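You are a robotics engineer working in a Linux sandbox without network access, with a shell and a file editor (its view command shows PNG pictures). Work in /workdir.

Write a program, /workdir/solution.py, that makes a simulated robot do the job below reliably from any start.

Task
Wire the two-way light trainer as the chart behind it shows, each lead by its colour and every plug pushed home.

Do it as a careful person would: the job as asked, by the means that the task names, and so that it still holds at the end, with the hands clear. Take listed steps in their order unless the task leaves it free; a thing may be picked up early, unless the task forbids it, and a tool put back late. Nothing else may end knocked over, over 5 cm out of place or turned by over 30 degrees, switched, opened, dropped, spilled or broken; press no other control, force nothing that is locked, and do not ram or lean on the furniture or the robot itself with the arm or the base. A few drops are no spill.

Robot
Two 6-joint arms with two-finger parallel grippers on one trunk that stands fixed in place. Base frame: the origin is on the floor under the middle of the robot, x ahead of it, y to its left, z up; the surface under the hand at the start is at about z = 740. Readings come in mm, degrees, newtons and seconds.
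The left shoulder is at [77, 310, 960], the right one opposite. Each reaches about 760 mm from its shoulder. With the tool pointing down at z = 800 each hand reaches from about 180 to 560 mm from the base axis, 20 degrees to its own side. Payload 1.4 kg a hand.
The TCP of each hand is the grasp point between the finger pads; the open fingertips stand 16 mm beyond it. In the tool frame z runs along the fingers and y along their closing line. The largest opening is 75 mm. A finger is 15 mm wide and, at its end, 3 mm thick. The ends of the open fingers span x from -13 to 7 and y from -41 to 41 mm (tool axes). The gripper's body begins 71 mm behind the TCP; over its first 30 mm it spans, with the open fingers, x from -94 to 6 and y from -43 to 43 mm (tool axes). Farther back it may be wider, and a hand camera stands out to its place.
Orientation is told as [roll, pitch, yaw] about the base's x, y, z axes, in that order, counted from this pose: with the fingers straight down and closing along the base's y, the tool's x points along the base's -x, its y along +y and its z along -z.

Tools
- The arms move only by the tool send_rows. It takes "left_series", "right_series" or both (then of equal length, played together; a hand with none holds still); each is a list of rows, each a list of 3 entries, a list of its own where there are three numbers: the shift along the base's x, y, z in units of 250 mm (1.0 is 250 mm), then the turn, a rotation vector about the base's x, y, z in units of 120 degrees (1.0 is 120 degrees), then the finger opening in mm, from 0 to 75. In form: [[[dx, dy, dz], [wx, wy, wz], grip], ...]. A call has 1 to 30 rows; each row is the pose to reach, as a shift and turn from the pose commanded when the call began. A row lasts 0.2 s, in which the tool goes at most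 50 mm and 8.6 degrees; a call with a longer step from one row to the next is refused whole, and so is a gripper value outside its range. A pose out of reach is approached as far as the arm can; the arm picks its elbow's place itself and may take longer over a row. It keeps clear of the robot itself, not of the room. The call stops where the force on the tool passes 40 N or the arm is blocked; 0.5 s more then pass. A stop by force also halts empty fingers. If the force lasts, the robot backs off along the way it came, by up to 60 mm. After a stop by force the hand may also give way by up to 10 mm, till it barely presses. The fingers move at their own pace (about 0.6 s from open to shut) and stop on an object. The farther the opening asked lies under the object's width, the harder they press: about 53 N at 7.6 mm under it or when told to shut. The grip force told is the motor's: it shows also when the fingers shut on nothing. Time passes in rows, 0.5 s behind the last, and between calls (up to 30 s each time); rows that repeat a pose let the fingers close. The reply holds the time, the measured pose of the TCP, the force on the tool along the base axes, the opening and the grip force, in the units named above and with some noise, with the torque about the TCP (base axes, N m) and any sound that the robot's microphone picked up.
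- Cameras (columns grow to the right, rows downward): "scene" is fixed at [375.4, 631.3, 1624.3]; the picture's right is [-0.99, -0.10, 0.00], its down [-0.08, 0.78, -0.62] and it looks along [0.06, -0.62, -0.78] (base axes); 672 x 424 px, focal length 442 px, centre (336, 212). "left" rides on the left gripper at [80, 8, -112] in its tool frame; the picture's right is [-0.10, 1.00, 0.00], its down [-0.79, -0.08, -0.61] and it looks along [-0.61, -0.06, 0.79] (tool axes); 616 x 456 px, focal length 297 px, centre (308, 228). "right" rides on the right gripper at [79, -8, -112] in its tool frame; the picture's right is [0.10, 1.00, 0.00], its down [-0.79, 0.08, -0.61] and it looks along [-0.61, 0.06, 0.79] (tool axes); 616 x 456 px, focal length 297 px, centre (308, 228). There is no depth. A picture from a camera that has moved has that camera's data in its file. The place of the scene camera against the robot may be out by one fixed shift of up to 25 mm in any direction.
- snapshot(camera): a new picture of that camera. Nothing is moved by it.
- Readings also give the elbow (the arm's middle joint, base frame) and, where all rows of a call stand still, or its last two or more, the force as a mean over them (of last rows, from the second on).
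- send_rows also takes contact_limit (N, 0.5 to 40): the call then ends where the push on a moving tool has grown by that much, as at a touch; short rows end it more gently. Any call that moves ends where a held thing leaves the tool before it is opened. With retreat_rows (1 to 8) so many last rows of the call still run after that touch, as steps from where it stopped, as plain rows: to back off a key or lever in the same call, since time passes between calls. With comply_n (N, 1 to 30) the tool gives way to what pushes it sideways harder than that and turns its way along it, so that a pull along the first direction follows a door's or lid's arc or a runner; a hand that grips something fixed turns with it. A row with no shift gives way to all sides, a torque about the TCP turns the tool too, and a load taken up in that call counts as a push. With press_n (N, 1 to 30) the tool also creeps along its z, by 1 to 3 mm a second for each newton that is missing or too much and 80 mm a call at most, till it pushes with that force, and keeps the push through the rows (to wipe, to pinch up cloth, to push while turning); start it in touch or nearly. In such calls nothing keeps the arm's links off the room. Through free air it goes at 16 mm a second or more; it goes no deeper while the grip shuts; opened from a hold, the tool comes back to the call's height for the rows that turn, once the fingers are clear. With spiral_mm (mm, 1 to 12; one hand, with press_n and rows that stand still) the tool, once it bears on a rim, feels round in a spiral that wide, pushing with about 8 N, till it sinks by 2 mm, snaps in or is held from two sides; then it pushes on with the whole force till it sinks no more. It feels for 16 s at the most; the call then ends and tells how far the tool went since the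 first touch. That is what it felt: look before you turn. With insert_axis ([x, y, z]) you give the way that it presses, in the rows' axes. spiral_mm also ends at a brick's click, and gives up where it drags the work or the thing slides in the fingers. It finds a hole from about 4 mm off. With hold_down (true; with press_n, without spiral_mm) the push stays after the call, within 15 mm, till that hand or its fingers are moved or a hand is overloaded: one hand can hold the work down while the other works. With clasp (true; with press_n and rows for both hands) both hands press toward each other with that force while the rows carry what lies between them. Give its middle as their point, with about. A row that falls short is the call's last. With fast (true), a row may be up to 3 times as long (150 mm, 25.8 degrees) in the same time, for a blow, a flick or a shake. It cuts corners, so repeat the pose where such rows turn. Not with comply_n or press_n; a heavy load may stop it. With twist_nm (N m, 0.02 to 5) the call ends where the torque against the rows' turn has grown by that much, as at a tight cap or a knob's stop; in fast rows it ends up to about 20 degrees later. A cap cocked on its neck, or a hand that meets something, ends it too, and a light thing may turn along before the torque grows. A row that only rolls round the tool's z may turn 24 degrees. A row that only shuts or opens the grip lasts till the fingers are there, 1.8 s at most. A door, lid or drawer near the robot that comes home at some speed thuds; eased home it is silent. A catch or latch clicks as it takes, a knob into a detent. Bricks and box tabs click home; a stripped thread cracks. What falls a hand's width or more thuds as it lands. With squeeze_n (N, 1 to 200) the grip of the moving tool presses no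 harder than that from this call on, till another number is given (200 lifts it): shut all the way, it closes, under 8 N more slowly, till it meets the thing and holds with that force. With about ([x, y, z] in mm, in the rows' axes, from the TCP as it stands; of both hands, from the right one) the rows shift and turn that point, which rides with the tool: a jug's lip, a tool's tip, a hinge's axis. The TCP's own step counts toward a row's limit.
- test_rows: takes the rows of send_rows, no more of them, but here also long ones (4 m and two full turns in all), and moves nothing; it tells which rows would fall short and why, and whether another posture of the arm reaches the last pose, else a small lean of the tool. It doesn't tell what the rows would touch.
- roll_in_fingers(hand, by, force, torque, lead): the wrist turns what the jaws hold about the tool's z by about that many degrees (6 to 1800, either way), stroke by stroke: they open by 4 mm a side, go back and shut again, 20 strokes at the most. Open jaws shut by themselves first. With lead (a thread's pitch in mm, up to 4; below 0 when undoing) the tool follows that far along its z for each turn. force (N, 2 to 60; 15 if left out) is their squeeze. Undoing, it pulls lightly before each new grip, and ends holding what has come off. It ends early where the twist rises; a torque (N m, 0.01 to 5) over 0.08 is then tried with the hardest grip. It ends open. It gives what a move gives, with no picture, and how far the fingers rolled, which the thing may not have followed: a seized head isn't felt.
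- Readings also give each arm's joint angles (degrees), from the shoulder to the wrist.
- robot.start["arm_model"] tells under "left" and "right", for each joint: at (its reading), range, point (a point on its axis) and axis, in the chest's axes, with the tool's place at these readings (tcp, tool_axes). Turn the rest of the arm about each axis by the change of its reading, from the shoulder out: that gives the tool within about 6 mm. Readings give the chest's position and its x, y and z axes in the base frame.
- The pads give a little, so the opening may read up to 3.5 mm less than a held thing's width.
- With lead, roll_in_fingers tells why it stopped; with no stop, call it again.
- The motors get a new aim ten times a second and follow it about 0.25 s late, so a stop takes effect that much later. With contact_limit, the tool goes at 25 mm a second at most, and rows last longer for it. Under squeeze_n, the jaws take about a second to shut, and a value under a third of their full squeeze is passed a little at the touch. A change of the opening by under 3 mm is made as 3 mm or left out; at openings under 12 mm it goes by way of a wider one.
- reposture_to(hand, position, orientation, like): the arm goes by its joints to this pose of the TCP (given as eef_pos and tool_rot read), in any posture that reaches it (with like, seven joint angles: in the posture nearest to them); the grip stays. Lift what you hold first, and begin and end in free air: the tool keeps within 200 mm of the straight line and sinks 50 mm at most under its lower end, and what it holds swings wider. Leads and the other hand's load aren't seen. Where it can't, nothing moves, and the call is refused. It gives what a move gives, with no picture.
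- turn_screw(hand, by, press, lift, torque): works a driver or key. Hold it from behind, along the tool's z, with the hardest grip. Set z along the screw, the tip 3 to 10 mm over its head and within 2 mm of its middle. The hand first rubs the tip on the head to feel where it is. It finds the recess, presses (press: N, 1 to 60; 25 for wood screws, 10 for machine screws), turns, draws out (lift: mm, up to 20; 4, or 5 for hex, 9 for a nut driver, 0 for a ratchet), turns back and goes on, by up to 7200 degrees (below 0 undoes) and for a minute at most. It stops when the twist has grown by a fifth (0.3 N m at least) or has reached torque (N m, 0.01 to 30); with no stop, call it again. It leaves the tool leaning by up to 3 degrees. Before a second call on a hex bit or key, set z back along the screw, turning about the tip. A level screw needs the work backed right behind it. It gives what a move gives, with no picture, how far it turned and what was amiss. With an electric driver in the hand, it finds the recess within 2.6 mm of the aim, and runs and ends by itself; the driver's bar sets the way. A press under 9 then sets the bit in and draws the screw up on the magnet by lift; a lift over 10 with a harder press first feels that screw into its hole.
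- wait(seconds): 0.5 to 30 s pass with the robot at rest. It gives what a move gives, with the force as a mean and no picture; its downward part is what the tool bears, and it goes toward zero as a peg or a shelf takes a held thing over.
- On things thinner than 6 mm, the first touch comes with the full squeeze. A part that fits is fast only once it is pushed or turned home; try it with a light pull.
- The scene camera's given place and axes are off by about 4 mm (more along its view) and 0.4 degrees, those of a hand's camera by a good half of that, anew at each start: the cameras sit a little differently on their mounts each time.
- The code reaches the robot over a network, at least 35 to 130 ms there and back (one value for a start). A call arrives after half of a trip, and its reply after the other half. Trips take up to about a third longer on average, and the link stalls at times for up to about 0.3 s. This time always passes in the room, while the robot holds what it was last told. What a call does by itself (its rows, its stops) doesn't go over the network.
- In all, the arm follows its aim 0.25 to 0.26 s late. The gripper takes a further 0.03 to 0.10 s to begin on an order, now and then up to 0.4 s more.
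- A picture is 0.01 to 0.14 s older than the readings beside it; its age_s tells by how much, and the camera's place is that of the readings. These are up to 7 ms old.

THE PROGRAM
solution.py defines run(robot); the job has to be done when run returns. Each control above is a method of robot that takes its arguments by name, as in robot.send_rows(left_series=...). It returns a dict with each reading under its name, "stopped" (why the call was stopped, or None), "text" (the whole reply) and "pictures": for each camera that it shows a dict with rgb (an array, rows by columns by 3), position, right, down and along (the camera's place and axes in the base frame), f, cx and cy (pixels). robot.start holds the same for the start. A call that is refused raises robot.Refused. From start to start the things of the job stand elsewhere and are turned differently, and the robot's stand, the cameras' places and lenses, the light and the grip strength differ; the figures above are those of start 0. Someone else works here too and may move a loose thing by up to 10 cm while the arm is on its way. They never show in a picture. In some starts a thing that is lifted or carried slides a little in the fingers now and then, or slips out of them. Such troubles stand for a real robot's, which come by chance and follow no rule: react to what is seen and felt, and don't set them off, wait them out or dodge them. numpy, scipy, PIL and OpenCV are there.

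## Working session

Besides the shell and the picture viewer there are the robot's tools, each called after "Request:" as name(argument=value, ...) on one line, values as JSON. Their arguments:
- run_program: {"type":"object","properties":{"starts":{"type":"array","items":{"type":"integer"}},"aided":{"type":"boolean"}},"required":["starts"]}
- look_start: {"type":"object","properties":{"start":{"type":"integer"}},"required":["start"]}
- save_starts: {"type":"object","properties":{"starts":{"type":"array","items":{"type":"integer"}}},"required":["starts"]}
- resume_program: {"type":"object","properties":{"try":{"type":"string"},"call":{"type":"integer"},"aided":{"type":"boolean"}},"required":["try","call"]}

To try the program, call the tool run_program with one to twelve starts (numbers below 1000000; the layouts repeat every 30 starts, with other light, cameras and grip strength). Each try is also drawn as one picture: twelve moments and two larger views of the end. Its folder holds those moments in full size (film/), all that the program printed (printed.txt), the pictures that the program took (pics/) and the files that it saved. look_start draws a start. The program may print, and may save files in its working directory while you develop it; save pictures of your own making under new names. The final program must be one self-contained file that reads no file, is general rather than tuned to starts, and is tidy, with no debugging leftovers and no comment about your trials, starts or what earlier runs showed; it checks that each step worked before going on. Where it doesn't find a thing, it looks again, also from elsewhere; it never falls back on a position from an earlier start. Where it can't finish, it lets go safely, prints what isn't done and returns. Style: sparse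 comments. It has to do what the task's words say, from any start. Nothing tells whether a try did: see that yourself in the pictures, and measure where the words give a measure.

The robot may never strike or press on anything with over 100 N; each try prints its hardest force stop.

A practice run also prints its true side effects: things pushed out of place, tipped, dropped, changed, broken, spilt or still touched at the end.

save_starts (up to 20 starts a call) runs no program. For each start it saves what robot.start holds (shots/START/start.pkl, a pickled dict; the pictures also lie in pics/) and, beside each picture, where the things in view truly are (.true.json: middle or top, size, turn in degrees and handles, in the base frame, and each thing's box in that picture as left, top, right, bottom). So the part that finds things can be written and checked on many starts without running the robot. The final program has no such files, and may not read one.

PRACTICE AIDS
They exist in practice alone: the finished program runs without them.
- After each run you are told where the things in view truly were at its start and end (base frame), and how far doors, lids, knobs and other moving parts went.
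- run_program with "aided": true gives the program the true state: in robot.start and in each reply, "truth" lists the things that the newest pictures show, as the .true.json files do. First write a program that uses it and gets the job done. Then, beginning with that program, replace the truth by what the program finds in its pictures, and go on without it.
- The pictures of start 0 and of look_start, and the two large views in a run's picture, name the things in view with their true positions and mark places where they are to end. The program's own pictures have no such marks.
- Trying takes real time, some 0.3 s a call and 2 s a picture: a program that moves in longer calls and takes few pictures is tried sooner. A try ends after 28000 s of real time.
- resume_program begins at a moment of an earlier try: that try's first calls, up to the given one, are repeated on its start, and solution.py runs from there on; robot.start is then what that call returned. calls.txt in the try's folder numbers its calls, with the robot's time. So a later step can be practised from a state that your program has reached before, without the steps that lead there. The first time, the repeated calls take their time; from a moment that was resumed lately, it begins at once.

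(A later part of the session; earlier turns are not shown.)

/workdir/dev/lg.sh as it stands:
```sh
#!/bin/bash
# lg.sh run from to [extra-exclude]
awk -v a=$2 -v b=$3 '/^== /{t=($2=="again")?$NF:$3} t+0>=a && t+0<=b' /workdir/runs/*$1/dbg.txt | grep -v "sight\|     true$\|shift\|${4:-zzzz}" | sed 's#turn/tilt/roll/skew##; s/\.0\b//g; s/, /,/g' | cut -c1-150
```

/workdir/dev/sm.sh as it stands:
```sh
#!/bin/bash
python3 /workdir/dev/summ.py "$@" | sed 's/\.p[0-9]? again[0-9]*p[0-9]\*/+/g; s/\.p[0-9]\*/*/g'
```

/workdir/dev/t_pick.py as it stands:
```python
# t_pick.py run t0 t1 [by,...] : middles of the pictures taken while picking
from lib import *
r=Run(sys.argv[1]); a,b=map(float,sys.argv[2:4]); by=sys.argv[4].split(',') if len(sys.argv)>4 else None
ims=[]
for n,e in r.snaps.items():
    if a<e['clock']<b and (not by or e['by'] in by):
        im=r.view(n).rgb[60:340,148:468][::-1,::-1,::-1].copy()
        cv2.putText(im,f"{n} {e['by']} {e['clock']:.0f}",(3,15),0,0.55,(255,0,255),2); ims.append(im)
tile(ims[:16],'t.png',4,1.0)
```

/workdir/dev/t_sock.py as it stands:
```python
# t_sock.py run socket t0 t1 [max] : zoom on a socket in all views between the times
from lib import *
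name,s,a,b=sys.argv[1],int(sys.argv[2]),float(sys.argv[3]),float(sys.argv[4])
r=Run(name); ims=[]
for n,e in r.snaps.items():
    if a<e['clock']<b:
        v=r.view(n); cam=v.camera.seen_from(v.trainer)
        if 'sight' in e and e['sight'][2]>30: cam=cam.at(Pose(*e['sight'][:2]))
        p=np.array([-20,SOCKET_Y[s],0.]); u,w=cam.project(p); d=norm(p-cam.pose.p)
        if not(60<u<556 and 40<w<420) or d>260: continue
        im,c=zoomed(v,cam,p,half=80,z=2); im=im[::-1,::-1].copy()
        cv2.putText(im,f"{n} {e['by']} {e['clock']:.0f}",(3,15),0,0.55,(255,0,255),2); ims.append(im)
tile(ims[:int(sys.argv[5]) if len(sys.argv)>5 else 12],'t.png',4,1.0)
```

Request:
run_program(starts=[312,313,314,315,316,317,318,319,320,321,322,323])

```text
start 312: the program ran to its end; ended at 939 s after 569 calls; force stops 0; side effects: none; picture: runs/046_start312/film.png
truly, at the start (base frame, mm): brown patch lead middle [520.0, 289.0, 743.0]; brown plug middle [515.0, 186.0, 746.0], turned -172.0 degrees; black patch lead middle [640.0, -575.0, 743.0]; black plug middle [586.0, -484.0, 746.0], turned 18.0 degrees; black plug middle [630.0, -470.0, 746.0], turned 18.0 degrees; grey patch lead middle [479.0, 314.0, 744.0]; grey plug middle [456.0, 211.0, 746.0], turned 156.0 degrees; grey plug middle [414.0, 231.0, 746.0], turned 154.0 degrees; orange patch lead middle [373.0, -534.0, 743.0]; orange plug middle [417.0, -438.0, 746.0], turned -37.0 degrees; orange plug middle [453.0, -466.0, 746.0], turned -37.0 degrees; blue patch lead middle [427.0, -439.0, 744.0]; blue plug middle [377.0, -294.0, 746.0], turned 11.0 degrees; blue plug middle [422.0, -286.0, 746.0], turned 11.0 degrees; green patch lead middle [310.0, 206.0, 740.0]; green plug middle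 [423.0, 80.0, 746.0], turned -146.0 degrees
truly, at the end (base frame, mm): brown patch lead middle [363.0, 6.0, 761.0]; brown plug middle [463.0, 33.0, 780.0], turned -90.0 degrees; brown plug middle [463.0, -21.0, 780.0], turned -90.0 degrees; black patch lead middle [363.0, -101.0, 762.0]; black plug middle [463.0, -57.0, 780.0], turned -90.0 degrees; black plug middle [463.0, -147.0, 780.0], turned -90.0 degrees; grey patch lead middle [371.0, -138.0, 766.0]; grey plug middle [463.0, -183.0, 780.0], turned -90.0 degrees; grey plug middle [463.0, -93.0, 780.0], turned -90.0 degrees; orange patch lead middle [367.0, -242.0, 765.0]; orange plug middle [463.0, -273.0, 780.0], turned -90.0 degrees; orange plug middle [463.0, -219.0, 780.0], turned -71.0 degrees; blue patch lead middle [355.0, -129.0, 754.0]; blue plug middle [463.0, 69.0, 780.0], turned -89.0 degrees; blue plug middle [463.0, -309.0, 780.0], turned -90.0 degrees; green patch lead middle [357.0, -119.0, 755.0]
All plugs are home.

start 313: the program ran to its end; ended at 2009 s after 1234 calls; force stops 0; side effects: none; picture: runs/046_start313/film.png
truly, at the start (base frame, mm): brown patch lead middle [565.0, 474.0, 743.0]; brown plug middle [630.0, 391.0, 746.0], turned -155.0 degrees; brown plug middle [588.0, 371.0, 746.0], turned -155.0 degrees; black patch lead middle [709.0, -398.0, 743.0]; black plug middle [670.0, -300.0, 746.0], turned 9.0 degrees; black plug middle [715.0, -292.0, 746.0], turned 9.0 degrees; grey patch lead middle [396.0, 416.0, 743.0]; grey plug middle [410.0, 311.0, 746.0], turned 175.0 degrees; grey plug middle [364.0, 315.0, 746.0], turned 175.0 degrees; orange patch lead middle [523.0, -390.0, 743.0]; orange plug middle [473.0, -295.0, 746.0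], turned 18.0 degrees; orange plug middle [518.0, -286.0, 746.0], turned 15.0 degrees; blue patch lead middle [496.0, -352.0, 744.0]; blue plug middle [427.0, -259.0, 746.0], turned 2.0 degrees; blue plug middle [442.0, -181.0, 746.0], turned 21.0 degrees; green patch lead middle [404.0, 261.0, 744.0]
truly, at the end (base frame, mm): brown patch lead middle [412.0, 155.0, 763.0]; brown plug middle [513.0, 183.0, 780.0], turned -90.0 degrees; brown plug middle [513.0, 129.0, 780.0], turned -90.0 degrees; black patch lead middle [427.0, 30.0, 771.0]; black plug middle [513.0, 93.0, 780.0], turned -90.0 degrees; black plug middle [513.0, 3.0, 780.0], turned -90.0 degrees; grey patch lead middle [426.0, 34.0, 769.0]; grey plug middle [513.0, -33.0, 780.0], turned 134.0 degrees; grey plug middle [513.0, 57.0, 780.0], turned -90.0 degrees; orange patch lead middle [428.0, -69.0, 768.0]; orange plug middle [513.0, -69.0, 780.0], turned -90.0 degrees; orange plug middle [513.0, -123.0, 780.0], turned -90.0 degrees; blue patch lead middle [408.0, 27.0, 762.0]; blue plug middle [513.0, -159.0, 780.0], turned -90.0 degrees; blue plug middle [513.0, 219.0, 780.0], turned -90.0 degrees; green patch lead middle [403.0, 34.0, 757.0]
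All plugs are home.

start 314: the program ran to its end; ended at 988 s after 572 calls; force stops 0; side effects: none; picture: runs/046_start314/film.png
truly, at the start (base frame, mm): brown patch lead middle [666.0, 442.0, 743.0]; brown plug middle [655.0, 337.0, 746.0], turned 161.0 degrees; brown plug middle [612.0, 351.0, 746.0], turned 161.0 degrees; black patch lead middle [644.0, -457.0, 743.0]; black plug middle [643.0, -351.0, 746.0], turned -12.0 degrees; black plug middle [688.0, -361.0, 746.0], turned -12.0 degrees; grey patch lead middle [569.0, 385.0, 743.0]; grey plug middle [607.0, 287.0, 746.0], turned -172.0 degrees; grey plug middle [561.0, 280.0, 746.0], turned -172.0 degrees; orange patch lead middle [554.0, -424.0, 745.0]; orange plug middle [491.0, -340.0, 746.0], turned 25.0 degrees; orange plug middle [533.0, -319.0, 746.0], turned 24.0 degrees; blue patch lead middle [532.0, -388.0, 743.0]; blue plug middle [430.0, -271.0, 746.0], turned 34.0 degrees; blue plug middle [469.0, -246.0, 746.0], turned 34.0 degrees; green patch lead middle [439.0, 305.0, 742.0]
truly, at the end (base frame, mm): brown patch lead middle [413.0, 107.0, 762.0]; brown plug middle [513.0, 133.0, 780.0], turned -90.0 degrees; brown plug middle [513.0, 79.0, 780.0], turned -90.0 degrees; black patch lead middle [419.0, 5.0, 767.0]; black plug middle [513.0, -47.0, 780.0], turned -90.0 degrees; black plug middle [513.0, 43.0, 780.0], turned 67.0 degrees; grey patch lead middle [412.0, -39.0, 771.0]; grey plug middle [513.0, 7.0, 780.0], turned -90.0 degrees; grey plug middle [513.0, -83.0, 780.0], turned -90.0 degrees; orange patch lead middle [416.0, -132.0, 761.0]; orange plug middle [513.0, -119.0, 780.0], turned -90.0 degrees; orange plug middle [513.0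, -173.0, 780.0], turned -90.0 degrees; blue patch lead middle [437.0, -20.0, 762.0]; blue plug middle [513.0, 169.0, 780.0], turned -90.0 degrees; blue plug middle [513.0, -209.0, 780.0], turned -90.0 degrees; green patch lead middle [421.0, -6.0, 760.0]
All plugs are home.

start 315: the program ran to its end; ended at 1528 s after 922 calls; force stops 1, the hardest at 40 N; side effects: none; picture: runs/046_start315/film.png
truly, at the start (base frame, mm): brown patch lead middle [614.0, 423.0, 744.0]; brown plug middle [684.0, 344.0, 746.0], turned -151.0 degrees; brown plug middle [644.0, 322.0, 746.0], turned -152.0 degrees; black patch lead middle [618.0, -432.0, 743.0]; black plug middle [574.0, -336.0, 746.0], turned 12.0 degrees; black plug middle [619.0, -327.0, 746.0], turned 12.0 degrees; grey patch lead middle [514.0, 359.0, 743.0]; grey plug middle [509.0, 254.0, 746.0], turned 162.0 degrees; grey plug middle [464.0, 265.0, 746.0], turned 166.0 degrees; orange patch lead middle [538.0, -489.0, 743.0]; orange plug middle [487.0, -396.0, 746.0], turned 16.0 degrees; orange plug middle [531.0, -383.0, 746.0], turned 16.0 degrees; blue patch lead middle [419.0, -331.0, 742.0]; blue plug middle [417.0, -176.0, 746.0], turned -8.0 degrees; blue plug middle [462.0, -182.0, 746.0], turned -8.0 degrees; green patch lead middle [519.0, 328.0, 743.0]
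truly, at the end (base frame, mm): brown patch lead middle [416.0, 89.0, 769.0]; brown plug middle [513.0, 133.0, 780.0], turned -90.0 degrees; brown plug middle [513.0, 79.0, 780.0], turned -90.0 degrees; black patch lead middle [413.0, -1.0, 764.0]; black plug middle [513.0, 43.0, 780.0], turned -90.0 degrees; black plug middle [513.0, -47.0, 780.0], turned -90.0 degrees; grey patch lead middle [423.0, -41.0, 778.0]; grey plug middle [513.0, 7.0, 780.0], turned -97.0 degrees; grey plug middle [513.0, -83.0, 780.0], turned -90.0 degrees; orange patch lead middle [415.0, -149.0, 767.0]; orange plug middle [513.0, -173.0, 780.0], turned 142.0 degrees; orange plug middle [513.0, -119.0, 780.0], turned -90.0 degrees; blue patch lead middle [414.0, -22.0, 766.0]; blue plug middle [513.0, 169.0, 780.0], turned -90.0 degrees; blue plug middle [513.0, -209.0, 780.0], turned -90.0 degrees; green patch lead middle [407.0, -18.0, 762.0]
All plugs are home.

start 316: the program ran to its end; ended at 894 s after 540 calls; force stops 0; side effects: none; picture: runs/046_start316/film.png
truly, at the start (base frame, mm): brown patch lead middle [517.0, 364.0, 743.0]; brown plug middle [565.0, 270.0, 746.0], turned -166.0 degrees; brown plug middle [521.0, 259.0, 746.0], turned -166.0 degrees; black patch lead middle [553.0, -526.0, 743.0]; black plug middle [569.0, -422.0, 746.0], turned -21.0 degrees; black plug middle [611.0, -438.0, 746.0], turned -21.0 degrees; grey patch lead middle [408.0, 299.0, 743.0]; grey plug middle [405.0, 193.0, 746.0], turned 166.0 degrees; grey plug middle [361.0, 205.0, 746.0], turned 166.0 degrees; orange patch lead middle [460.0, -500.0, 743.0]; orange plug middle [412.0, -406.0, 746.0], turned 15.0 degrees; orange plug middle [456.0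, -395.0, 746.0], turned 15.0 degrees; blue patch lead middle [380.0, -362.0, 742.0]; blue plug middle [384.0, -208.0, 746.0], turned -10.0 degrees; blue plug middle [429.0, -216.0, 746.0], turned -10.0 degrees; green patch lead middle [320.0, 172.0, 741.0]
truly, at the end (base frame, mm): brown patch lead middle [363.0, 56.0, 761.0]; brown plug middle [463.0, 83.0, 780.0], turned -91.0 degrees; brown plug middle [463.0, 29.0, 780.0], turned -90.0 degrees; black patch lead middle [363.0, -52.0, 763.0]; black plug middle [463.0, -7.0, 780.0], turned -90.0 degrees; black plug middle [463.0, -97.0, 780.0], turned -90.0 degrees; grey patch lead middle [363.0, -87.0, 765.0]; grey plug middle [463.0, -43.0, 780.0], turned -90.0 degrees; grey plug middle [463.0, -133.0, 780.0], turned -90.0 degrees; orange patch lead middle [367.0, -181.0, 758.0]; orange plug middle [463.0, -169.0, 780.0], turned -90.0 degrees; orange plug middle [463.0, -223.0, 780.0], turned -90.0 degrees; blue patch lead middle [359.0, -76.0, 755.0]; blue plug middle [463.0, 119.0, 780.0], turned -90.0 degrees; blue plug middle [463.0, -259.0, 780.0], turned -90.0 degrees; green patch lead middle [354.0, -70.0, 759.0]
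All plugs are home.

start 317: the program ran to its end; ended at 1446 s after 948 calls; force stops 0; side effects: none; picture: runs/046_start317/film.png
truly, at the start (base frame, mm): brown patch lead middle [743.0, -177.0, 743.0]; brown plug middle [691.0, -269.0, 746.0], turned 138.0 degrees; brown plug middle [657.0, -238.0, 746.0], turned 138.0 degrees; black patch lead middle [151.0, -754.0, 743.0]; black plug middle [211.0, -667.0, 746.0], turned -48.0 degrees; black plug middle [242.0, -701.0, 746.0], turned -48.0 degrees; grey patch lead middle [623.0, -79.0, 743.0]; grey plug middle [627.0, -184.0, 746.0], turned 169.0 degrees; grey plug middle [581.0, -176.0, 746.0], turned 169.0 degrees; orange patch lead middle [82.0, -694.0, 743.0]; orange plug middle [149.0, -612.0, 746.0], turned -52.0 degrees; orange plug middle [177.0, -649.0, 746.0], turned -52.0 degrees; blue patch lead middle [175.0, -515.0, 742.0]; blue plug middle [271.0, -393.0, 746.0], turned -46.0 degrees; blue plug middle [302.0, -426.0, 746.0], turned -46.0 degrees; green patch lead middle [622.0, -143.0, 745.0]
truly, at the end (base frame, mm): brown patch lead middle [453.0, -259.0, 792.0]; brown plug middle [454.0, -342.0, 780.0], turned -135.0 degrees; brown plug middle [492.0, -304.0, 780.0], turned 60.0 degrees; black patch lead middle [325.0, -330.0, 765.0]; black plug middle [429.0, -367.0, 780.0], turned -135.0 degrees; black plug middle [365.0, -431.0, 780.0], turned -135.0 degrees; grey patch lead middle [305.0, -351.0, 761.0]; grey plug middle [403.0, -393.0, 780.0], turned -135.0 degrees; grey plug middle [340.0, -457.0, 780.0], turned -135.0 degrees; orange patch lead middle [225.0, -430.0, 761.0]; orange plug middle [314.0, -482.0, 780.0], turned -135.0 degrees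; orange plug middle [276.0, -520.0, 780.0], turned -135.0 degrees; blue patch lead middle [312.0, -336.0, 758.0]; blue plug middle [518.0, -278.0, 780.0], turned -135.0 degrees; blue plug middle [250.0, -546.0, 780.0], turned -135.0 degrees; green patch lead middle [319.0, -355.0, 760.0]
All plugs are home.

start 318: the program ran to its end; ended at 1093 s after 687 calls; force stops 0; side effects: none; picture: runs/046_start318/film.png
truly, at the start (base frame, mm): brown patch lead middle [580.0, 295.0, 743.0]; brown plug middle [574.0, 190.0, 746.0], turned -171.0 degrees; black patch lead middle [594.0, -558.0, 743.0]; black plug middle [557.0, -459.0, 746.0], turned 8.0 degrees; black plug middle [602.0, -453.0, 746.0], turned 8.0 degrees; grey patch lead middle [448.0, 291.0, 743.0]; grey plug middle [503.0, 200.0, 746.0], turned -161.0 degrees; grey plug middle [459.0, 186.0, 746.0], turned -161.0 degrees; orange patch lead middle [430.0, -493.0, 743.0]; orange plug middle [462.0, -393.0, 746.0], turned -30.0 degrees; orange plug middle [502.0, -416.0, 746.0], turned -30.0 degrees; blue patch lead middle [390.0, -304.0, 742.0]; blue plug middle [454.0, -163.0, 746.0], turned -33.0 degrees; blue plug middle [493.0, -188.0, 746.0], turned -33.0 degrees; green patch lead middle [484.0, 206.0, 744.0]; green plug middle [486.0, 35.0, 746.0], turned 162.0 degrees
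truly, at the end (base frame, mm): brown patch lead middle [412.0, 5.0, 765.0]; brown plug middle [513.0, 33.0, 780.0], turned -90.0 degrees; brown plug middle [513.0, -21.0, 780.0], turned -90.0 degrees; black patch lead middle [413.0, -102.0, 766.0]; black plug middle [513.0, -57.0, 780.0], turned -90.0 degrees; black plug middle [513.0, -147.0, 780.0], turned -90.0 degrees; grey patch lead middle [416.0, -134.0, 767.0]; grey plug middle [513.0, -183.0, 780.0], turned -90.0 degrees; grey plug middle [513.0, -93.0, 780.0], turned 90.0 degrees; orange patch lead middle [413.0, -245.0, 761.0]; orange plug middle [513.0, -219.0, 780.0], turned -90.0 degrees; orange plug middle [513.0, -273.0, 780.0], turned -90.0 degrees; blue patch lead middle [419.0, -112.0, 759.0]; blue plug middle [513.0, 69.0, 780.0], turned -90.0 degrees; blue plug middle [513.0, -309.0, 780.0], turned -90.0 degrees; green patch lead middle [402.0, -120.0, 753.0]
All plugs are home.

start 319: the program ran to its end; ended at 1121 s after 667 calls; force stops 0; side effects: none; picture: runs/046_start319/film.png
truly, at the start (base frame, mm): brown patch lead middle [560.0, 381.0, 743.0]; brown plug middle [559.0, 275.0, 746.0], turned 167.0 degrees; brown plug middle [514.0, 286.0, 746.0], turned 167.0 degrees; black patch lead middle [627.0, -461.0, 743.0]; black plug middle [554.0, -384.0, 746.0], turned 31.0 degrees; grey patch lead middle [392.0, 329.0, 743.0]; grey plug middle [411.0, 225.0, 746.0], turned 178.0 degrees; grey plug middle [365.0, 227.0, 746.0], turned 178.0 degrees; orange patch lead middle [428.0, -478.0, 743.0]; orange plug middle [420.0, -373.0, 746.0], turned -8.0 degrees; orange plug middle [466.0, -379.0, 746.0], turned -8.0 degrees; blue patch lead middle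 [340.0, -258.0, 742.0]; blue plug middle [367.0, -106.0, 746.0], turned -18.0 degrees; blue plug middle [410.0, -120.0, 746.0], turned -18.0 degrees; green patch lead middle [362.0, 282.0, 743.0]; green plug middle [418.0, 130.0, 746.0], turned 154.0 degrees
truly, at the end (base frame, mm): brown patch lead middle [363.0, 56.0, 762.0]; brown plug middle [463.0, 83.0, 780.0], turned -90.0 degrees; brown plug middle [463.0, 29.0, 780.0], turned -90.0 degrees; black patch lead middle [369.0, -50.0, 767.0]; black plug middle [463.0, -97.0, 780.0], turned -90.0 degrees; black plug middle [463.0, -7.0, 780.0], turned -51.0 degrees; grey patch lead middle [373.0, -89.0, 762.0]; grey plug middle [463.0, -133.0, 780.0], turned -90.0 degrees; grey plug middle [463.0, -43.0, 780.0], turned -90.0 degrees; orange patch lead middle [366.0, -199.0, 766.0]; orange plug middle [463.0, -223.0, 780.0], turned -16.0 degrees; orange plug middle [463.0, -169.0, 780.0], turned -90.0 degrees; blue patch lead middle [358.0, -68.0, 756.0]; blue plug middle [463.0, 119.0, 780.0], turned -90.0 degrees; blue plug middle [463.0, -259.0, 780.0], turned -90.0 degrees; green patch lead middle [427.0, -83.0, 780.0]
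All plugs are home.

start 320: the program ran to its end; ended at 874 s after 553 calls; force stops 0; side effects: none; picture: runs/046_start320/film.png
truly, at the start (base frame, mm): brown patch lead middle [582.0, 314.0, 743.0]; brown plug middle [622.0, 216.0, 746.0], turned -170.0 degrees; brown plug middle [577.0, 208.0, 746.0], turned -170.0 degrees; black patch lead middle [573.0, -537.0, 743.0]; black plug middle [572.0, -431.0, 746.0], turned -12.0 degrees; black plug middle [617.0, -441.0, 746.0], turned -12.0 degrees; grey patch lead middle [375.0, 250.0, 743.0]; grey plug middle [401.0, 147.0, 746.0], turned -178.0 degrees; grey plug middle [355.0, 146.0, 746.0], turned -178.0 degrees; orange patch lead middle [433.0, -538.0, 743.0]; orange plug middle [436.0, -433.0, 746.0], turned -14.0 degrees; orange plug middle [480.0, -444.0, 746.0], turned -14.0 degrees; blue patch lead middle [393.0, -360.0, 742.0]; blue plug middle [388.0, -205.0, 746.0], turned -6.0 degrees; blue plug middle [433.0, -210.0, 746.0], turned -6.0 degrees; green patch lead middle [381.0, 151.0, 743.0]
truly, at the end (base frame, mm): brown patch lead middle [363.0, 6.0, 763.0]; brown plug middle [463.0, 33.0, 780.0], turned -90.0 degrees; brown plug middle [463.0, -21.0, 780.0], turned -90.0 degrees; black patch lead middle [372.0, -101.0, 764.0]; black plug middle [463.0, -147.0, 780.0], turned -90.0 degrees; black plug middle [463.0, -57.0, 780.0], turned -90.0 degrees; grey patch lead middle [364.0, -137.0, 760.0]; grey plug middle [463.0, -93.0, 780.0], turned -90.0 degrees; grey plug middle [463.0, -183.0, 780.0], turned -90.0 degrees; orange patch lead middle [366.0, -250.0, 767.0]; orange plug middle [463.0, -273.0, 780.0], turned -23.0 degrees; orange plug middle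 [463.0, -219.0, 780.0], turned -90.0 degrees; blue patch lead middle [356.0, -122.0, 756.0]; blue plug middle [463.0, 69.0, 780.0], turned -90.0 degrees; blue plug middle [463.0, -309.0, 780.0], turned -90.0 degrees; green patch lead middle [351.0, -119.0, 755.0]
All plugs are home.

start 321: the program ran to its end; ended at 1063 s after 632 calls; force stops 0; side effects: none; picture: runs/046_start321/film.png
truly, at the start (base frame, mm): brown patch lead middle [491.0, 463.0, 743.0]; brown plug middle [557.0, 380.0, 746.0], turned -157.0 degrees; brown plug middle [514.0, 360.0, 746.0], turned -153.0 degrees; black patch lead middle [553.0, -420.0, 743.0]; black plug middle [516.0, -321.0, 746.0], turned 7.0 degrees; black plug middle [562.0, -315.0, 746.0], turned 7.0 degrees; grey patch lead middle [453.0, 490.0, 744.0]; grey plug middle [459.0, 386.0, 746.0], turned 167.0 degrees; grey plug middle [412.0, 391.0, 746.0], turned 169.0 degrees; orange patch lead middle [432.0, -369.0, 743.0]; orange plug middle [411.0, -266.0, 746.0], turned -1.0 degrees; orange plug middle [457.0, -267.0, 746.0], turned -1.0 degrees; blue patch lead middle [391.0, -173.0, 742.0]; blue plug middle [354.0, -40.0, 746.0], turned 31.0 degrees; blue plug middle [393.0, -16.0, 746.0], turned 31.0 degrees; green patch lead middle [387.0, 222.0, 742.0]
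truly, at the end (base frame, mm): brown patch lead middle [363.0, 156.0, 761.0]; brown plug middle [463.0, 183.0, 780.0], turned -90.0 degrees; brown plug middle [463.0, 129.0, 780.0], turned -90.0 degrees; black patch lead middle [373.0, 48.0, 761.0]; black plug middle [463.0, 3.0, 780.0], turned -90.0 degrees; black plug middle [463.0, 93.0, 780.0], turned -90.0 degrees; grey patch lead middle [364.0, 20.0, 764.0]; grey plug middle [463.0, 57.0, 780.0], turned -90.0 degrees; grey plug middle [463.0, -33.0, 780.0], turned -91.0 degrees; orange patch lead middle [369.0, -71.0, 764.0]; orange plug middle [463.0, -69.0, 780.0], turned -90.0 degrees; orange plug middle [463.0, -123.0, 780.0], turned -90.0 degrees; blue patch lead middle [361.0, 32.0, 756.0]; blue plug middle [463.0, 219.0, 780.0], turned -90.0 degrees; blue plug middle [463.0, -159.0, 780.0], turned -90.0 degrees; green patch lead middle [361.0, 30.0, 756.0]
All plugs are home.

start 322: the program ran to its end; ended at 948 s after 587 calls; force stops 0; side effects: none; picture: runs/046_start322/film.png
truly, at the start (base frame, mm): brown patch lead middle [565.0, 339.0, 743.0]; brown plug middle [630.0, 256.0, 746.0], turned -155.0 degrees; brown plug middle [589.0, 236.0, 746.0], turned -155.0 degrees; black patch lead middle [610.0, -543.0, 743.0]; black plug middle [574.0, -444.0, 746.0], turned 7.0 degrees; black plug middle [619.0, -438.0, 746.0], turned 7.0 degrees; grey patch lead middle [454.0, 267.0, 744.0]; grey plug middle [524.0, 181.0, 746.0], turned -153.0 degrees; grey plug middle [480.0, 171.0, 746.0], turned -148.0 degrees; orange patch lead middle [485.0, -545.0, 743.0]; orange plug middle [488.0, -440.0, 746.0], turned -14.0 degrees; orange plug middle [532.0, -451.0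, 746.0], turned -14.0 degrees; blue patch lead middle [446.0, -436.0, 742.0]; blue plug middle [409.0, -298.0, 746.0], turned 25.0 degrees; blue plug middle [451.0, -278.0, 746.0], turned 25.0 degrees; green patch lead middle [414.0, 209.0, 743.0]
truly, at the end (base frame, mm): brown patch lead middle [413.0, 6.0, 762.0]; brown plug middle [513.0, 33.0, 780.0], turned -90.0 degrees; brown plug middle [513.0, -21.0, 780.0], turned -90.0 degrees; black patch lead middle [417.0, -97.0, 772.0]; black plug middle [513.0, -147.0, 780.0], turned -90.0 degrees; black plug middle [513.0, -57.0, 780.0], turned 93.0 degrees; grey patch lead middle [417.0, -152.0, 760.0]; grey plug middle [513.0, -93.0, 780.0], turned -90.0 degrees; grey plug middle [513.0, -183.0, 780.0], turned -90.0 degrees; orange patch lead middle [429.0, -219.0, 776.0]; orange plug middle [513.0, -273.0, 780.0], turned 90.0 degrees; orange plug middle [513.0, -219.0, 780.0], turned -90.0 degrees; blue patch lead middle [426.0, -120.0, 765.0]; blue plug middle [513.0, 69.0, 780.0], turned -90.0 degrees; blue plug middle [513.0, -309.0, 780.0], turned -91.0 degrees; green patch lead middle [436.0, -121.0, 767.0]
All plugs are home.

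start 323: the program ran to its end; ended at 1069 s after 633 calls; force stops 0; side effects: none; picture: runs/046_start323/film.png
truly, at the start (base frame, mm): brown patch lead middle [533.0, 374.0, 743.0]; brown plug middle [557.0, 271.0, 746.0], turned -180.0 degrees; brown plug middle [511.0, 270.0, 746.0], turned -180.0 degrees; black patch lead middle [590.0, -499.0, 743.0]; black plug middle [609.0, -395.0, 746.0], turned -23.0 degrees; black plug middle [651.0, -413.0, 746.0], turned -23.0 degrees; grey patch lead middle [447.0, 295.0, 743.0]; grey plug middle [451.0, 190.0, 746.0], turned 169.0 degrees; grey plug middle [406.0, 198.0, 746.0], turned 169.0 degrees; orange patch lead middle [491.0, -477.0, 743.0]; orange plug middle [457.0, -377.0, 746.0], turned 7.0 degrees; orange plug middle [503.0, -372.0, 746.0], turned 7.0 degrees; blue patch lead middle [385.0, -456.0, 742.0]; blue plug middle [406.0, -302.0, 746.0], turned -16.0 degrees; blue plug middle [450.0, -315.0, 746.0], turned -16.0 degrees; green patch lead middle [311.0, 190.0, 741.0]
truly, at the end (base frame, mm): brown patch lead middle [363.0, 55.0, 762.0]; brown plug middle [463.0, 83.0, 780.0], turned -90.0 degrees; brown plug middle [463.0, 29.0, 780.0], turned -90.0 degrees; black patch lead middle [365.0, -57.0, 759.0]; black plug middle [463.0, -7.0, 780.0], turned -90.0 degrees; black plug middle [463.0, -97.0, 780.0], turned -90.0 degrees; grey patch lead middle [368.0, -90.0, 769.0]; grey plug middle [463.0, -133.0, 780.0], turned 7.0 degrees; grey plug middle [463.0, -43.0, 780.0], turned -90.0 degrees; orange patch lead middle [366.0, -198.0, 767.0]; orange plug middle [463.0, -223.0, 780.0], turned 176.0 degrees; orange plug middle [463.0, -169.0, 780.0], turned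 -90.0 degrees; blue patch lead middle [357.0, -68.0, 756.0]; blue plug middle [463.0, 119.0, 780.0], turned -90.0 degrees; blue plug middle [463.0, -259.0, 780.0], turned -90.0 degrees; green patch lead middle [360.0, -72.0, 757.0]
All plugs are home.
```

```bash
cd /workdir/dev && ./sm.sh 046; grep -c "shed" ../runs/046*/dbg.txt | sed 's/.*start//' | tr '\n' ' '; grep -l BUG ../runs/046*/dbg.txt
```

```text
start312:  |blu 58s10r.* |grn 120s0l!NOTTHERE 137s0l* 190s11r* |ora 245s9r.* 328s8r+ |blu 400s1r+ |bla 485s4r* 565s6r.* |gry 621s5l* 698s7r* |bro 750s3l+ 852s2l+ END 939.0 [] 
start313:  |grn 57s0l* |blu 104s10r* |gry 166s5l* 245s7l* |grn 297s11r+ |ora 376s9r+ 495s8r+ |blu 576s1ltT 606s1r* |bla 661s4rt 715s4r* 793s6l!NOTTHERE 806s6l!NOTTHERE 814s6lt!NOTTHERE 826s6l!NOTTHERE 834s6l!NOTTHERE 843s6lt!NOTTHERE 862 again4* |bro 945s3l* 1027s2l* |bla 1083t!NOTTHERE 1113s6lt!STAND 1153s6ltT 1194s6l!STAND 1215s6l+ g6=4.0 again6p3? g6=4.0 again6R!CAUGHT 1373s6l!NOTTHERE 1382s6l!NOTTHERE 1392s6lt!NOTTHERE 1407s6ltT!CAUGHT 1435s6ltT!CAUGHT 1476tT!CAUGHT 1522 again4* 1598s6l!NOTTHERE 1612tT 1686s6lR!UNCLEAN 1719s6lR!UNCLEAN 1747s6lR!CAUGHT 1772s6l!NOTTHERE 1780s6l!NOTTHERE 1787s6ltT 1813 again4* 1889s6l!NOTTHERE 1898s6l!NOTTHERE 1920s6l!NOTTHERE 1934s6l!NOTTHERE 1943s6l* END 2008.6 [] 
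start314:  |grn 59s0l* |blu 113s10r* |ora 170s9r+ 278s8r* |grn 323s11l* |blu 384s1l+ |bla 477s6r+ 593s4l* |gry 639s7l* 730s5r+ |bro 821s3l+ 919s2l* END 987.9 [] 
start315:  |blu 57s10r* |grn 118s0l+ |blu 202s1l* |gry 261s7l.* 352s5lR!HELD 410t!EMPTY 445t again7* 529t!EMPTY 560tT 604s5l+ |bro 683tT 732s3l+ 831s2l* |grn 878t again0* 998s11r+ |bla 1077s4r+ 1202s6lR!CAUGHT 1228s6lR 1270s6l* |ora 1314s8r+ 1428s9r+ END 1527.7 [] 
start316:  |grn 61s0l* |blu 117s10r+ |grn 203s11r* |ora 255s9r* 331s8r* |blu 381s1r!NOTTHERE 388s1l+ |bla 467s4r* 542s6l* |gry 590s5l* 677s7r.* |bro 734s3l+ 834s2l* END 893.7 [] 
start317:  |blu 37s1r* |grn 94s11rR 140s11rR 178s11r~R!UNCLEAN 209s11r.p3? again11p3? g11=3.9 again11p1* |blu 317s10rR~ 350s10r+ |gry 422tT 472s7r+ 571s5r* |grn 618s0r* |bla 682s6r+ 786s4r* |bro 836t!EMPTY 880s3rR 950s3rR!UNCLEAN 992s3r+ 1097s2r* |ora 1150s8r+ 1249s9rtR 1282s9r+ g11=1.0 again11p3? again11p3? END 1446.3 [] 
start318:  |blu 56s10r+ |grn 143s0l.* |blu 211s1r* |gry 267s7l* 352s5r* |grn 406s11rRR!CAUGHT 433s11rtT 461s11r+ |bla 542s4r* 617s6r..........R!NOPIN 753s6r* |bro 799s3l* 878s2l* |ora 928s8r* 1005s9r+ END 1092.8 [] 
start319:  |blu 61s10r* |grn 112s0l* |blu 167s1r* |gry 224s5l..* 319tT 371s7l* |grn 432s11r* |bla 492s6r+ 622s4rR!UNCLEAN 656s4r+ |bro 739s3l+ 858s2l* |ora 904s8r+ 1004s9r* g6=0.9 again6p3? END 1120.8 [] 
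start320:  |blu 55s10r* |grn 119s0l* |blu 174s1r* |gry 234s5l* 320s7r* |grn 368s11r+ |bla 441s6r* 528s4r* |bro 576s3l* 657s2l* |ora 700s8r..+ 813s9r* END 873.6 [] 
start321:  |grn 59s0l+ |blu 141s10r+ |grn 223s11l* |ora 284s9r..* 383s8l* |blu 430s1rtT!CAUGHT 481s1r* |bla 535s6r* 618s4r* |gry 665s7l* 746t!NOTTHERE 775s5r..+ |bro 878s3l* 952s2l* g7=1.1 again7p3? END 1063.1 [] 
start322:  |grn 55s0l* |blu 113s10r* |gry 164s5l* 242s7r+ |grn 315s11r+ |ora 394s8r* 463s9r* |blu 512s1rR~!STRAY 551s1r+ |bla 637s6r* 718s4r* |bro 762s3l* 841s2l* g6=0.9 again6p3? END 948.0 [] 
start323:  |grn 64s0l+ |blu 160s1r* |grn 221s11r+ |ora 302s8r* 378s9r+ |blu 449s10r* |bla 496s4r* 576t!NOTTHERE 610t!NOTTHERE 640s6lR 681s6l* |gry 730s5l.p3?p1* 838s7r* |bro 890s3l+ 1007s2l* END 1068.9 [] 
312/dbg.txt:1 313/dbg.txt:1 314/dbg.txt:0 315/dbg.txt:0 316/dbg.txt:0 317/dbg.txt:0 318/dbg.txt:0 319/dbg.txt:0 320/dbg.txt:0 321/dbg.txt:0 322/dbg.txt:1 323/dbg.txt:1 
```

```bash
cd /workdir/dev && cat t_seat.py | head -30; ./lg.sh 046_start313 1210 1375 "crept\|scan" | head -60; python3 t_sock.py 046_start313 6 1225 1375 12
```

```text
from lib import *
for d in sorted(glob.glob('/workdir/runs/%s*'%sys.argv[1])):
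    if not os.path.isdir(d) or 'start17' in d: continue
    r=Run(d.split('/')[-1]); hist=collections.defaultdict(list)
    for n,e in r.snaps.items():
        T=Pose(e['place'][:3],rot_z(e['place'][3]))
        for s,col in e['seated'].items():
            ts=[t for t in e['truth'] or [] if t['name']==col+' plug' and abs(T.inv()(np.array(t['centre'],float))[1]-SOCKET_Y[s])<25 and 776<t['centre'][2]<784 and t['centre'][0]>450]
            if ts and e['by']!='press_again':
                x=int(ts[0]['centre'][0])%50
                if not hist[s] or hist[s][-1][0]!=x: hist[s].append((x,round(e['clock'])))
    print(d[-8:],'; '.join(f'{s}:'+'>'.join(f'{x}'+(f'@{t}' if i else '') for i,(x,t) in enumerate(h)) for s,h in sorted(hist.items())))
== black 1214.7 [0,1,2,3,4,5,7,8,9,10,11]
  !! lag [-0.3,-1,3.2,-1.2,0.3,0.4] q [44.1,61.7,28.7,81.6,98,41.3] F [-2.5,1.4,0.2]
 plan black 6 left 25.9 25.9 34.400001525878906 [-67.6,-92.4] -60.3  0 34 8 20 True
  touch [-2.6,0.5,2.8] gap 2.5 F [-4.3,3.6,7.6]
  grip 11.2
  lifted 136 11.2 stray [0,0,34]
   hold [-1.3,-0.2,-1.5] 76
   hold [-2.4,-0.4,1.3] 68
  seen [-23.7,-1.7,-7.8] []
   met (0,0.8) [8.5,1,-0.1] F [-4.4,0.6,-0]
   tried [17.3,1.7,1.3] F [-10.6,-1.5,-1.7]
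   push 17 [19.3,2.8,0.9] F [-16.9,-0.2,0.8] 0.3 False
   push 22 [20.9,3.2,1.2] F [-22.2,1.7,3.9] 0.5 False
   push 27 [22.8,4.2,1.5] F [-26.7,1,3.9] 0.5 False
   eased [14.1,-1.2,-0.5] F [-2.7,1.3,2.4]
== again 6 left 0 46 0 12.1 30 1260.2
  !! 1271.8 None snap
   push 17 [22.4,5.1,2.7] F [-17.4,0.6,1.3] 0.3 True
   push 24 [24.3,6.4,3.5] F [-24.8,1,5] 0.4 True
   eased [17.5,0.9,1.5] F [-1.8,-0.3,1.7]
  gap 0 0.1
  gap 1 -0.1
  gap 2 -0
  gap 3 -0.1
  gap 4 -0.1
  gap 5 -0.3
  gap 8 -0.1
  gap 6 4
  gap 7 -0
  gap 9 -0
  gap 10 0.1
  gap 11 0.2
== again 6 right 0 46 0 10.3 30 1294.9
   push 17 [16.6,-6.3,5.3] F [-20,-2.3,4.5] 0.3 False
   push 22 [17.8,-7.9,5.7] F [-26.3,-3,5.6] 0.5 False
   push 27 [19.1,-9.1,5.9] F [-30.7,-2.3,6.9] 0.5 False
   eased [11.9,-0.4,3.4] F [-2.5,-0.8,2.2]
  gap 8 -0.1
  gap 6 4
  gap 7 -0.1
== again 6 left 0 26 0 10.3 29.3 1325.9
   pull 8 [7.2,-1.7,-0.1] F [5.9,-0.1,-0.2] None
   pull 11.5 [4.6,-2.1,-0.4] F [9.6,1.2,0.4] None
  !! 1349.9 None pop
   pull 15.1 [-78.6,-0.8,-25.6] F [0.2,0,-0.2] pop
  !! lag [0.1,-1.5,-0.2,3.6,0,0] q [41.2,49.2,64.3,58.8,99.6,33] F [2,-2.3,-2.2]
  shed 1 [0,1,2,3]
  !! caught [-0.4,1.5,-5.9,10.9,-3,0.5] F [4.2,-0.3,-5.5]
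  rest 4.6 [-104,-90,-60]
  SETBACK a lead is caught
== black 1373.1 [0,1,2,3,4,5,7,8,9,10,11]
  !! lag [-0.3,-0.6,4.6,-3.8,-0.2,0.6] q [46.2,63.3,23.3,86.5,98.9,43.2] F [-2.3,1.5,-0.4]
 plan black 6 left 5.8 5.8 17.799999237060547 [-95.4,-83.6] -82.9  0 34 0 0 True
  SETBACK the lead is not where it was
```

View /workdir/dev/t.png

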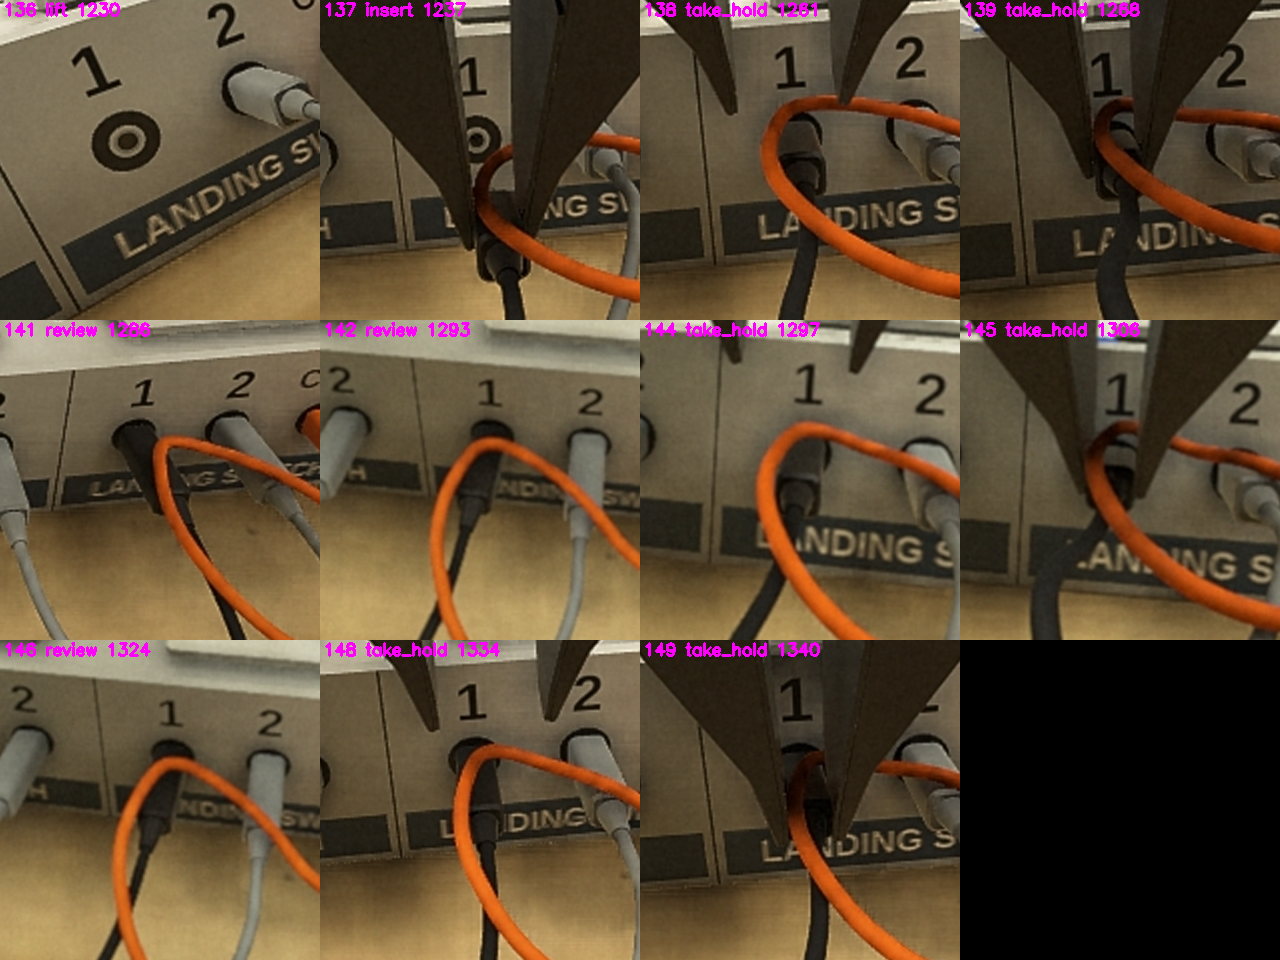

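```bash
cd /workdir/dev && ./lg.sh 046_start313 790 865 "crept\|lag" | head -40; python3 t_pick.py 046_start313 790 870
```

```text
== black 792.9 [0,1,4,5,7,8,9,10,11]
  scan 78 black 0.78/0.12@[-99,-86,-68]
 plan black 6 left 2.9 2.9 3 [-99,-85.6] -68.2  0 34 0 0 True
  scan 79 black 0.42/0.07@[-105,-121,-42]
  SETBACK the lead is not where it was
== black 805.6 [0,1,4,5,7,8,9,10,11]
  scan 80 black 0.77/0.13@[-98,-79,-71]
 plan black 6 left 17.5 17.5 3.5 [-98.1,-79.2] -70.6  0 34 8 10 True
  scan 81 black 0.34/0.06@[-149,-48,-56]
  SETBACK the lead is not where it was
== black 814.2 [0,1,4,5,7,8,9,10,11]
  scan 82 black 0.77/0.15@[-99,-79,-70]
 plan black 6 left 27.8 27.8 5.099999904632568 [-99,-79] -69.6  0 25 16 -10 True
 tug 28.6 left [-140,3.4] [-119.9,25.6] [-106.4,-42] -78.7
  SETBACK the lead is not where it was
== black 826.1 [0,1,4,5,7,8,9,10,11]
  scan 84 black 0.78/0.15@[-102,-82,-66]
 plan black 6 left 27 27 5.099999904632568 [-101.7,-81.8] -66  0 34 8 -10 True
  scan 85 black 0.40/0.17@[-115,-117,-33]
  SETBACK the lead is not where it was
== black 834.5 [0,1,4,5,7,8,9,10,11]
  scan 86 black 0.79/0.14@[-102,-81,-66]
 plan black 6 left 35.3 35.3 4.199999809265137 [-102.4,-81.3] -65.6  0 34 -8 20 True
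  scan 87 black 0.58/0.21@[-90,-109,-61]
  SETBACK the lead is not where it was
== black 843 [0,1,4,5,7,8,9,10,11]
  scan 88 black 0.77/0.15@[-102,-81,-65]
 plan black 6 left 46.4 46.4 4.699999809265137 [-101.7,-81.1] -65.2  0 34 -8 -20 True
 tug 29.9 right [-122.9,-36.9] [-107.5,10.7] [-104.4,-38.3] -86.4
  SETBACK the lead is not where it was
== black 862 [0,1,4,5,7,8,9,10,11]
```

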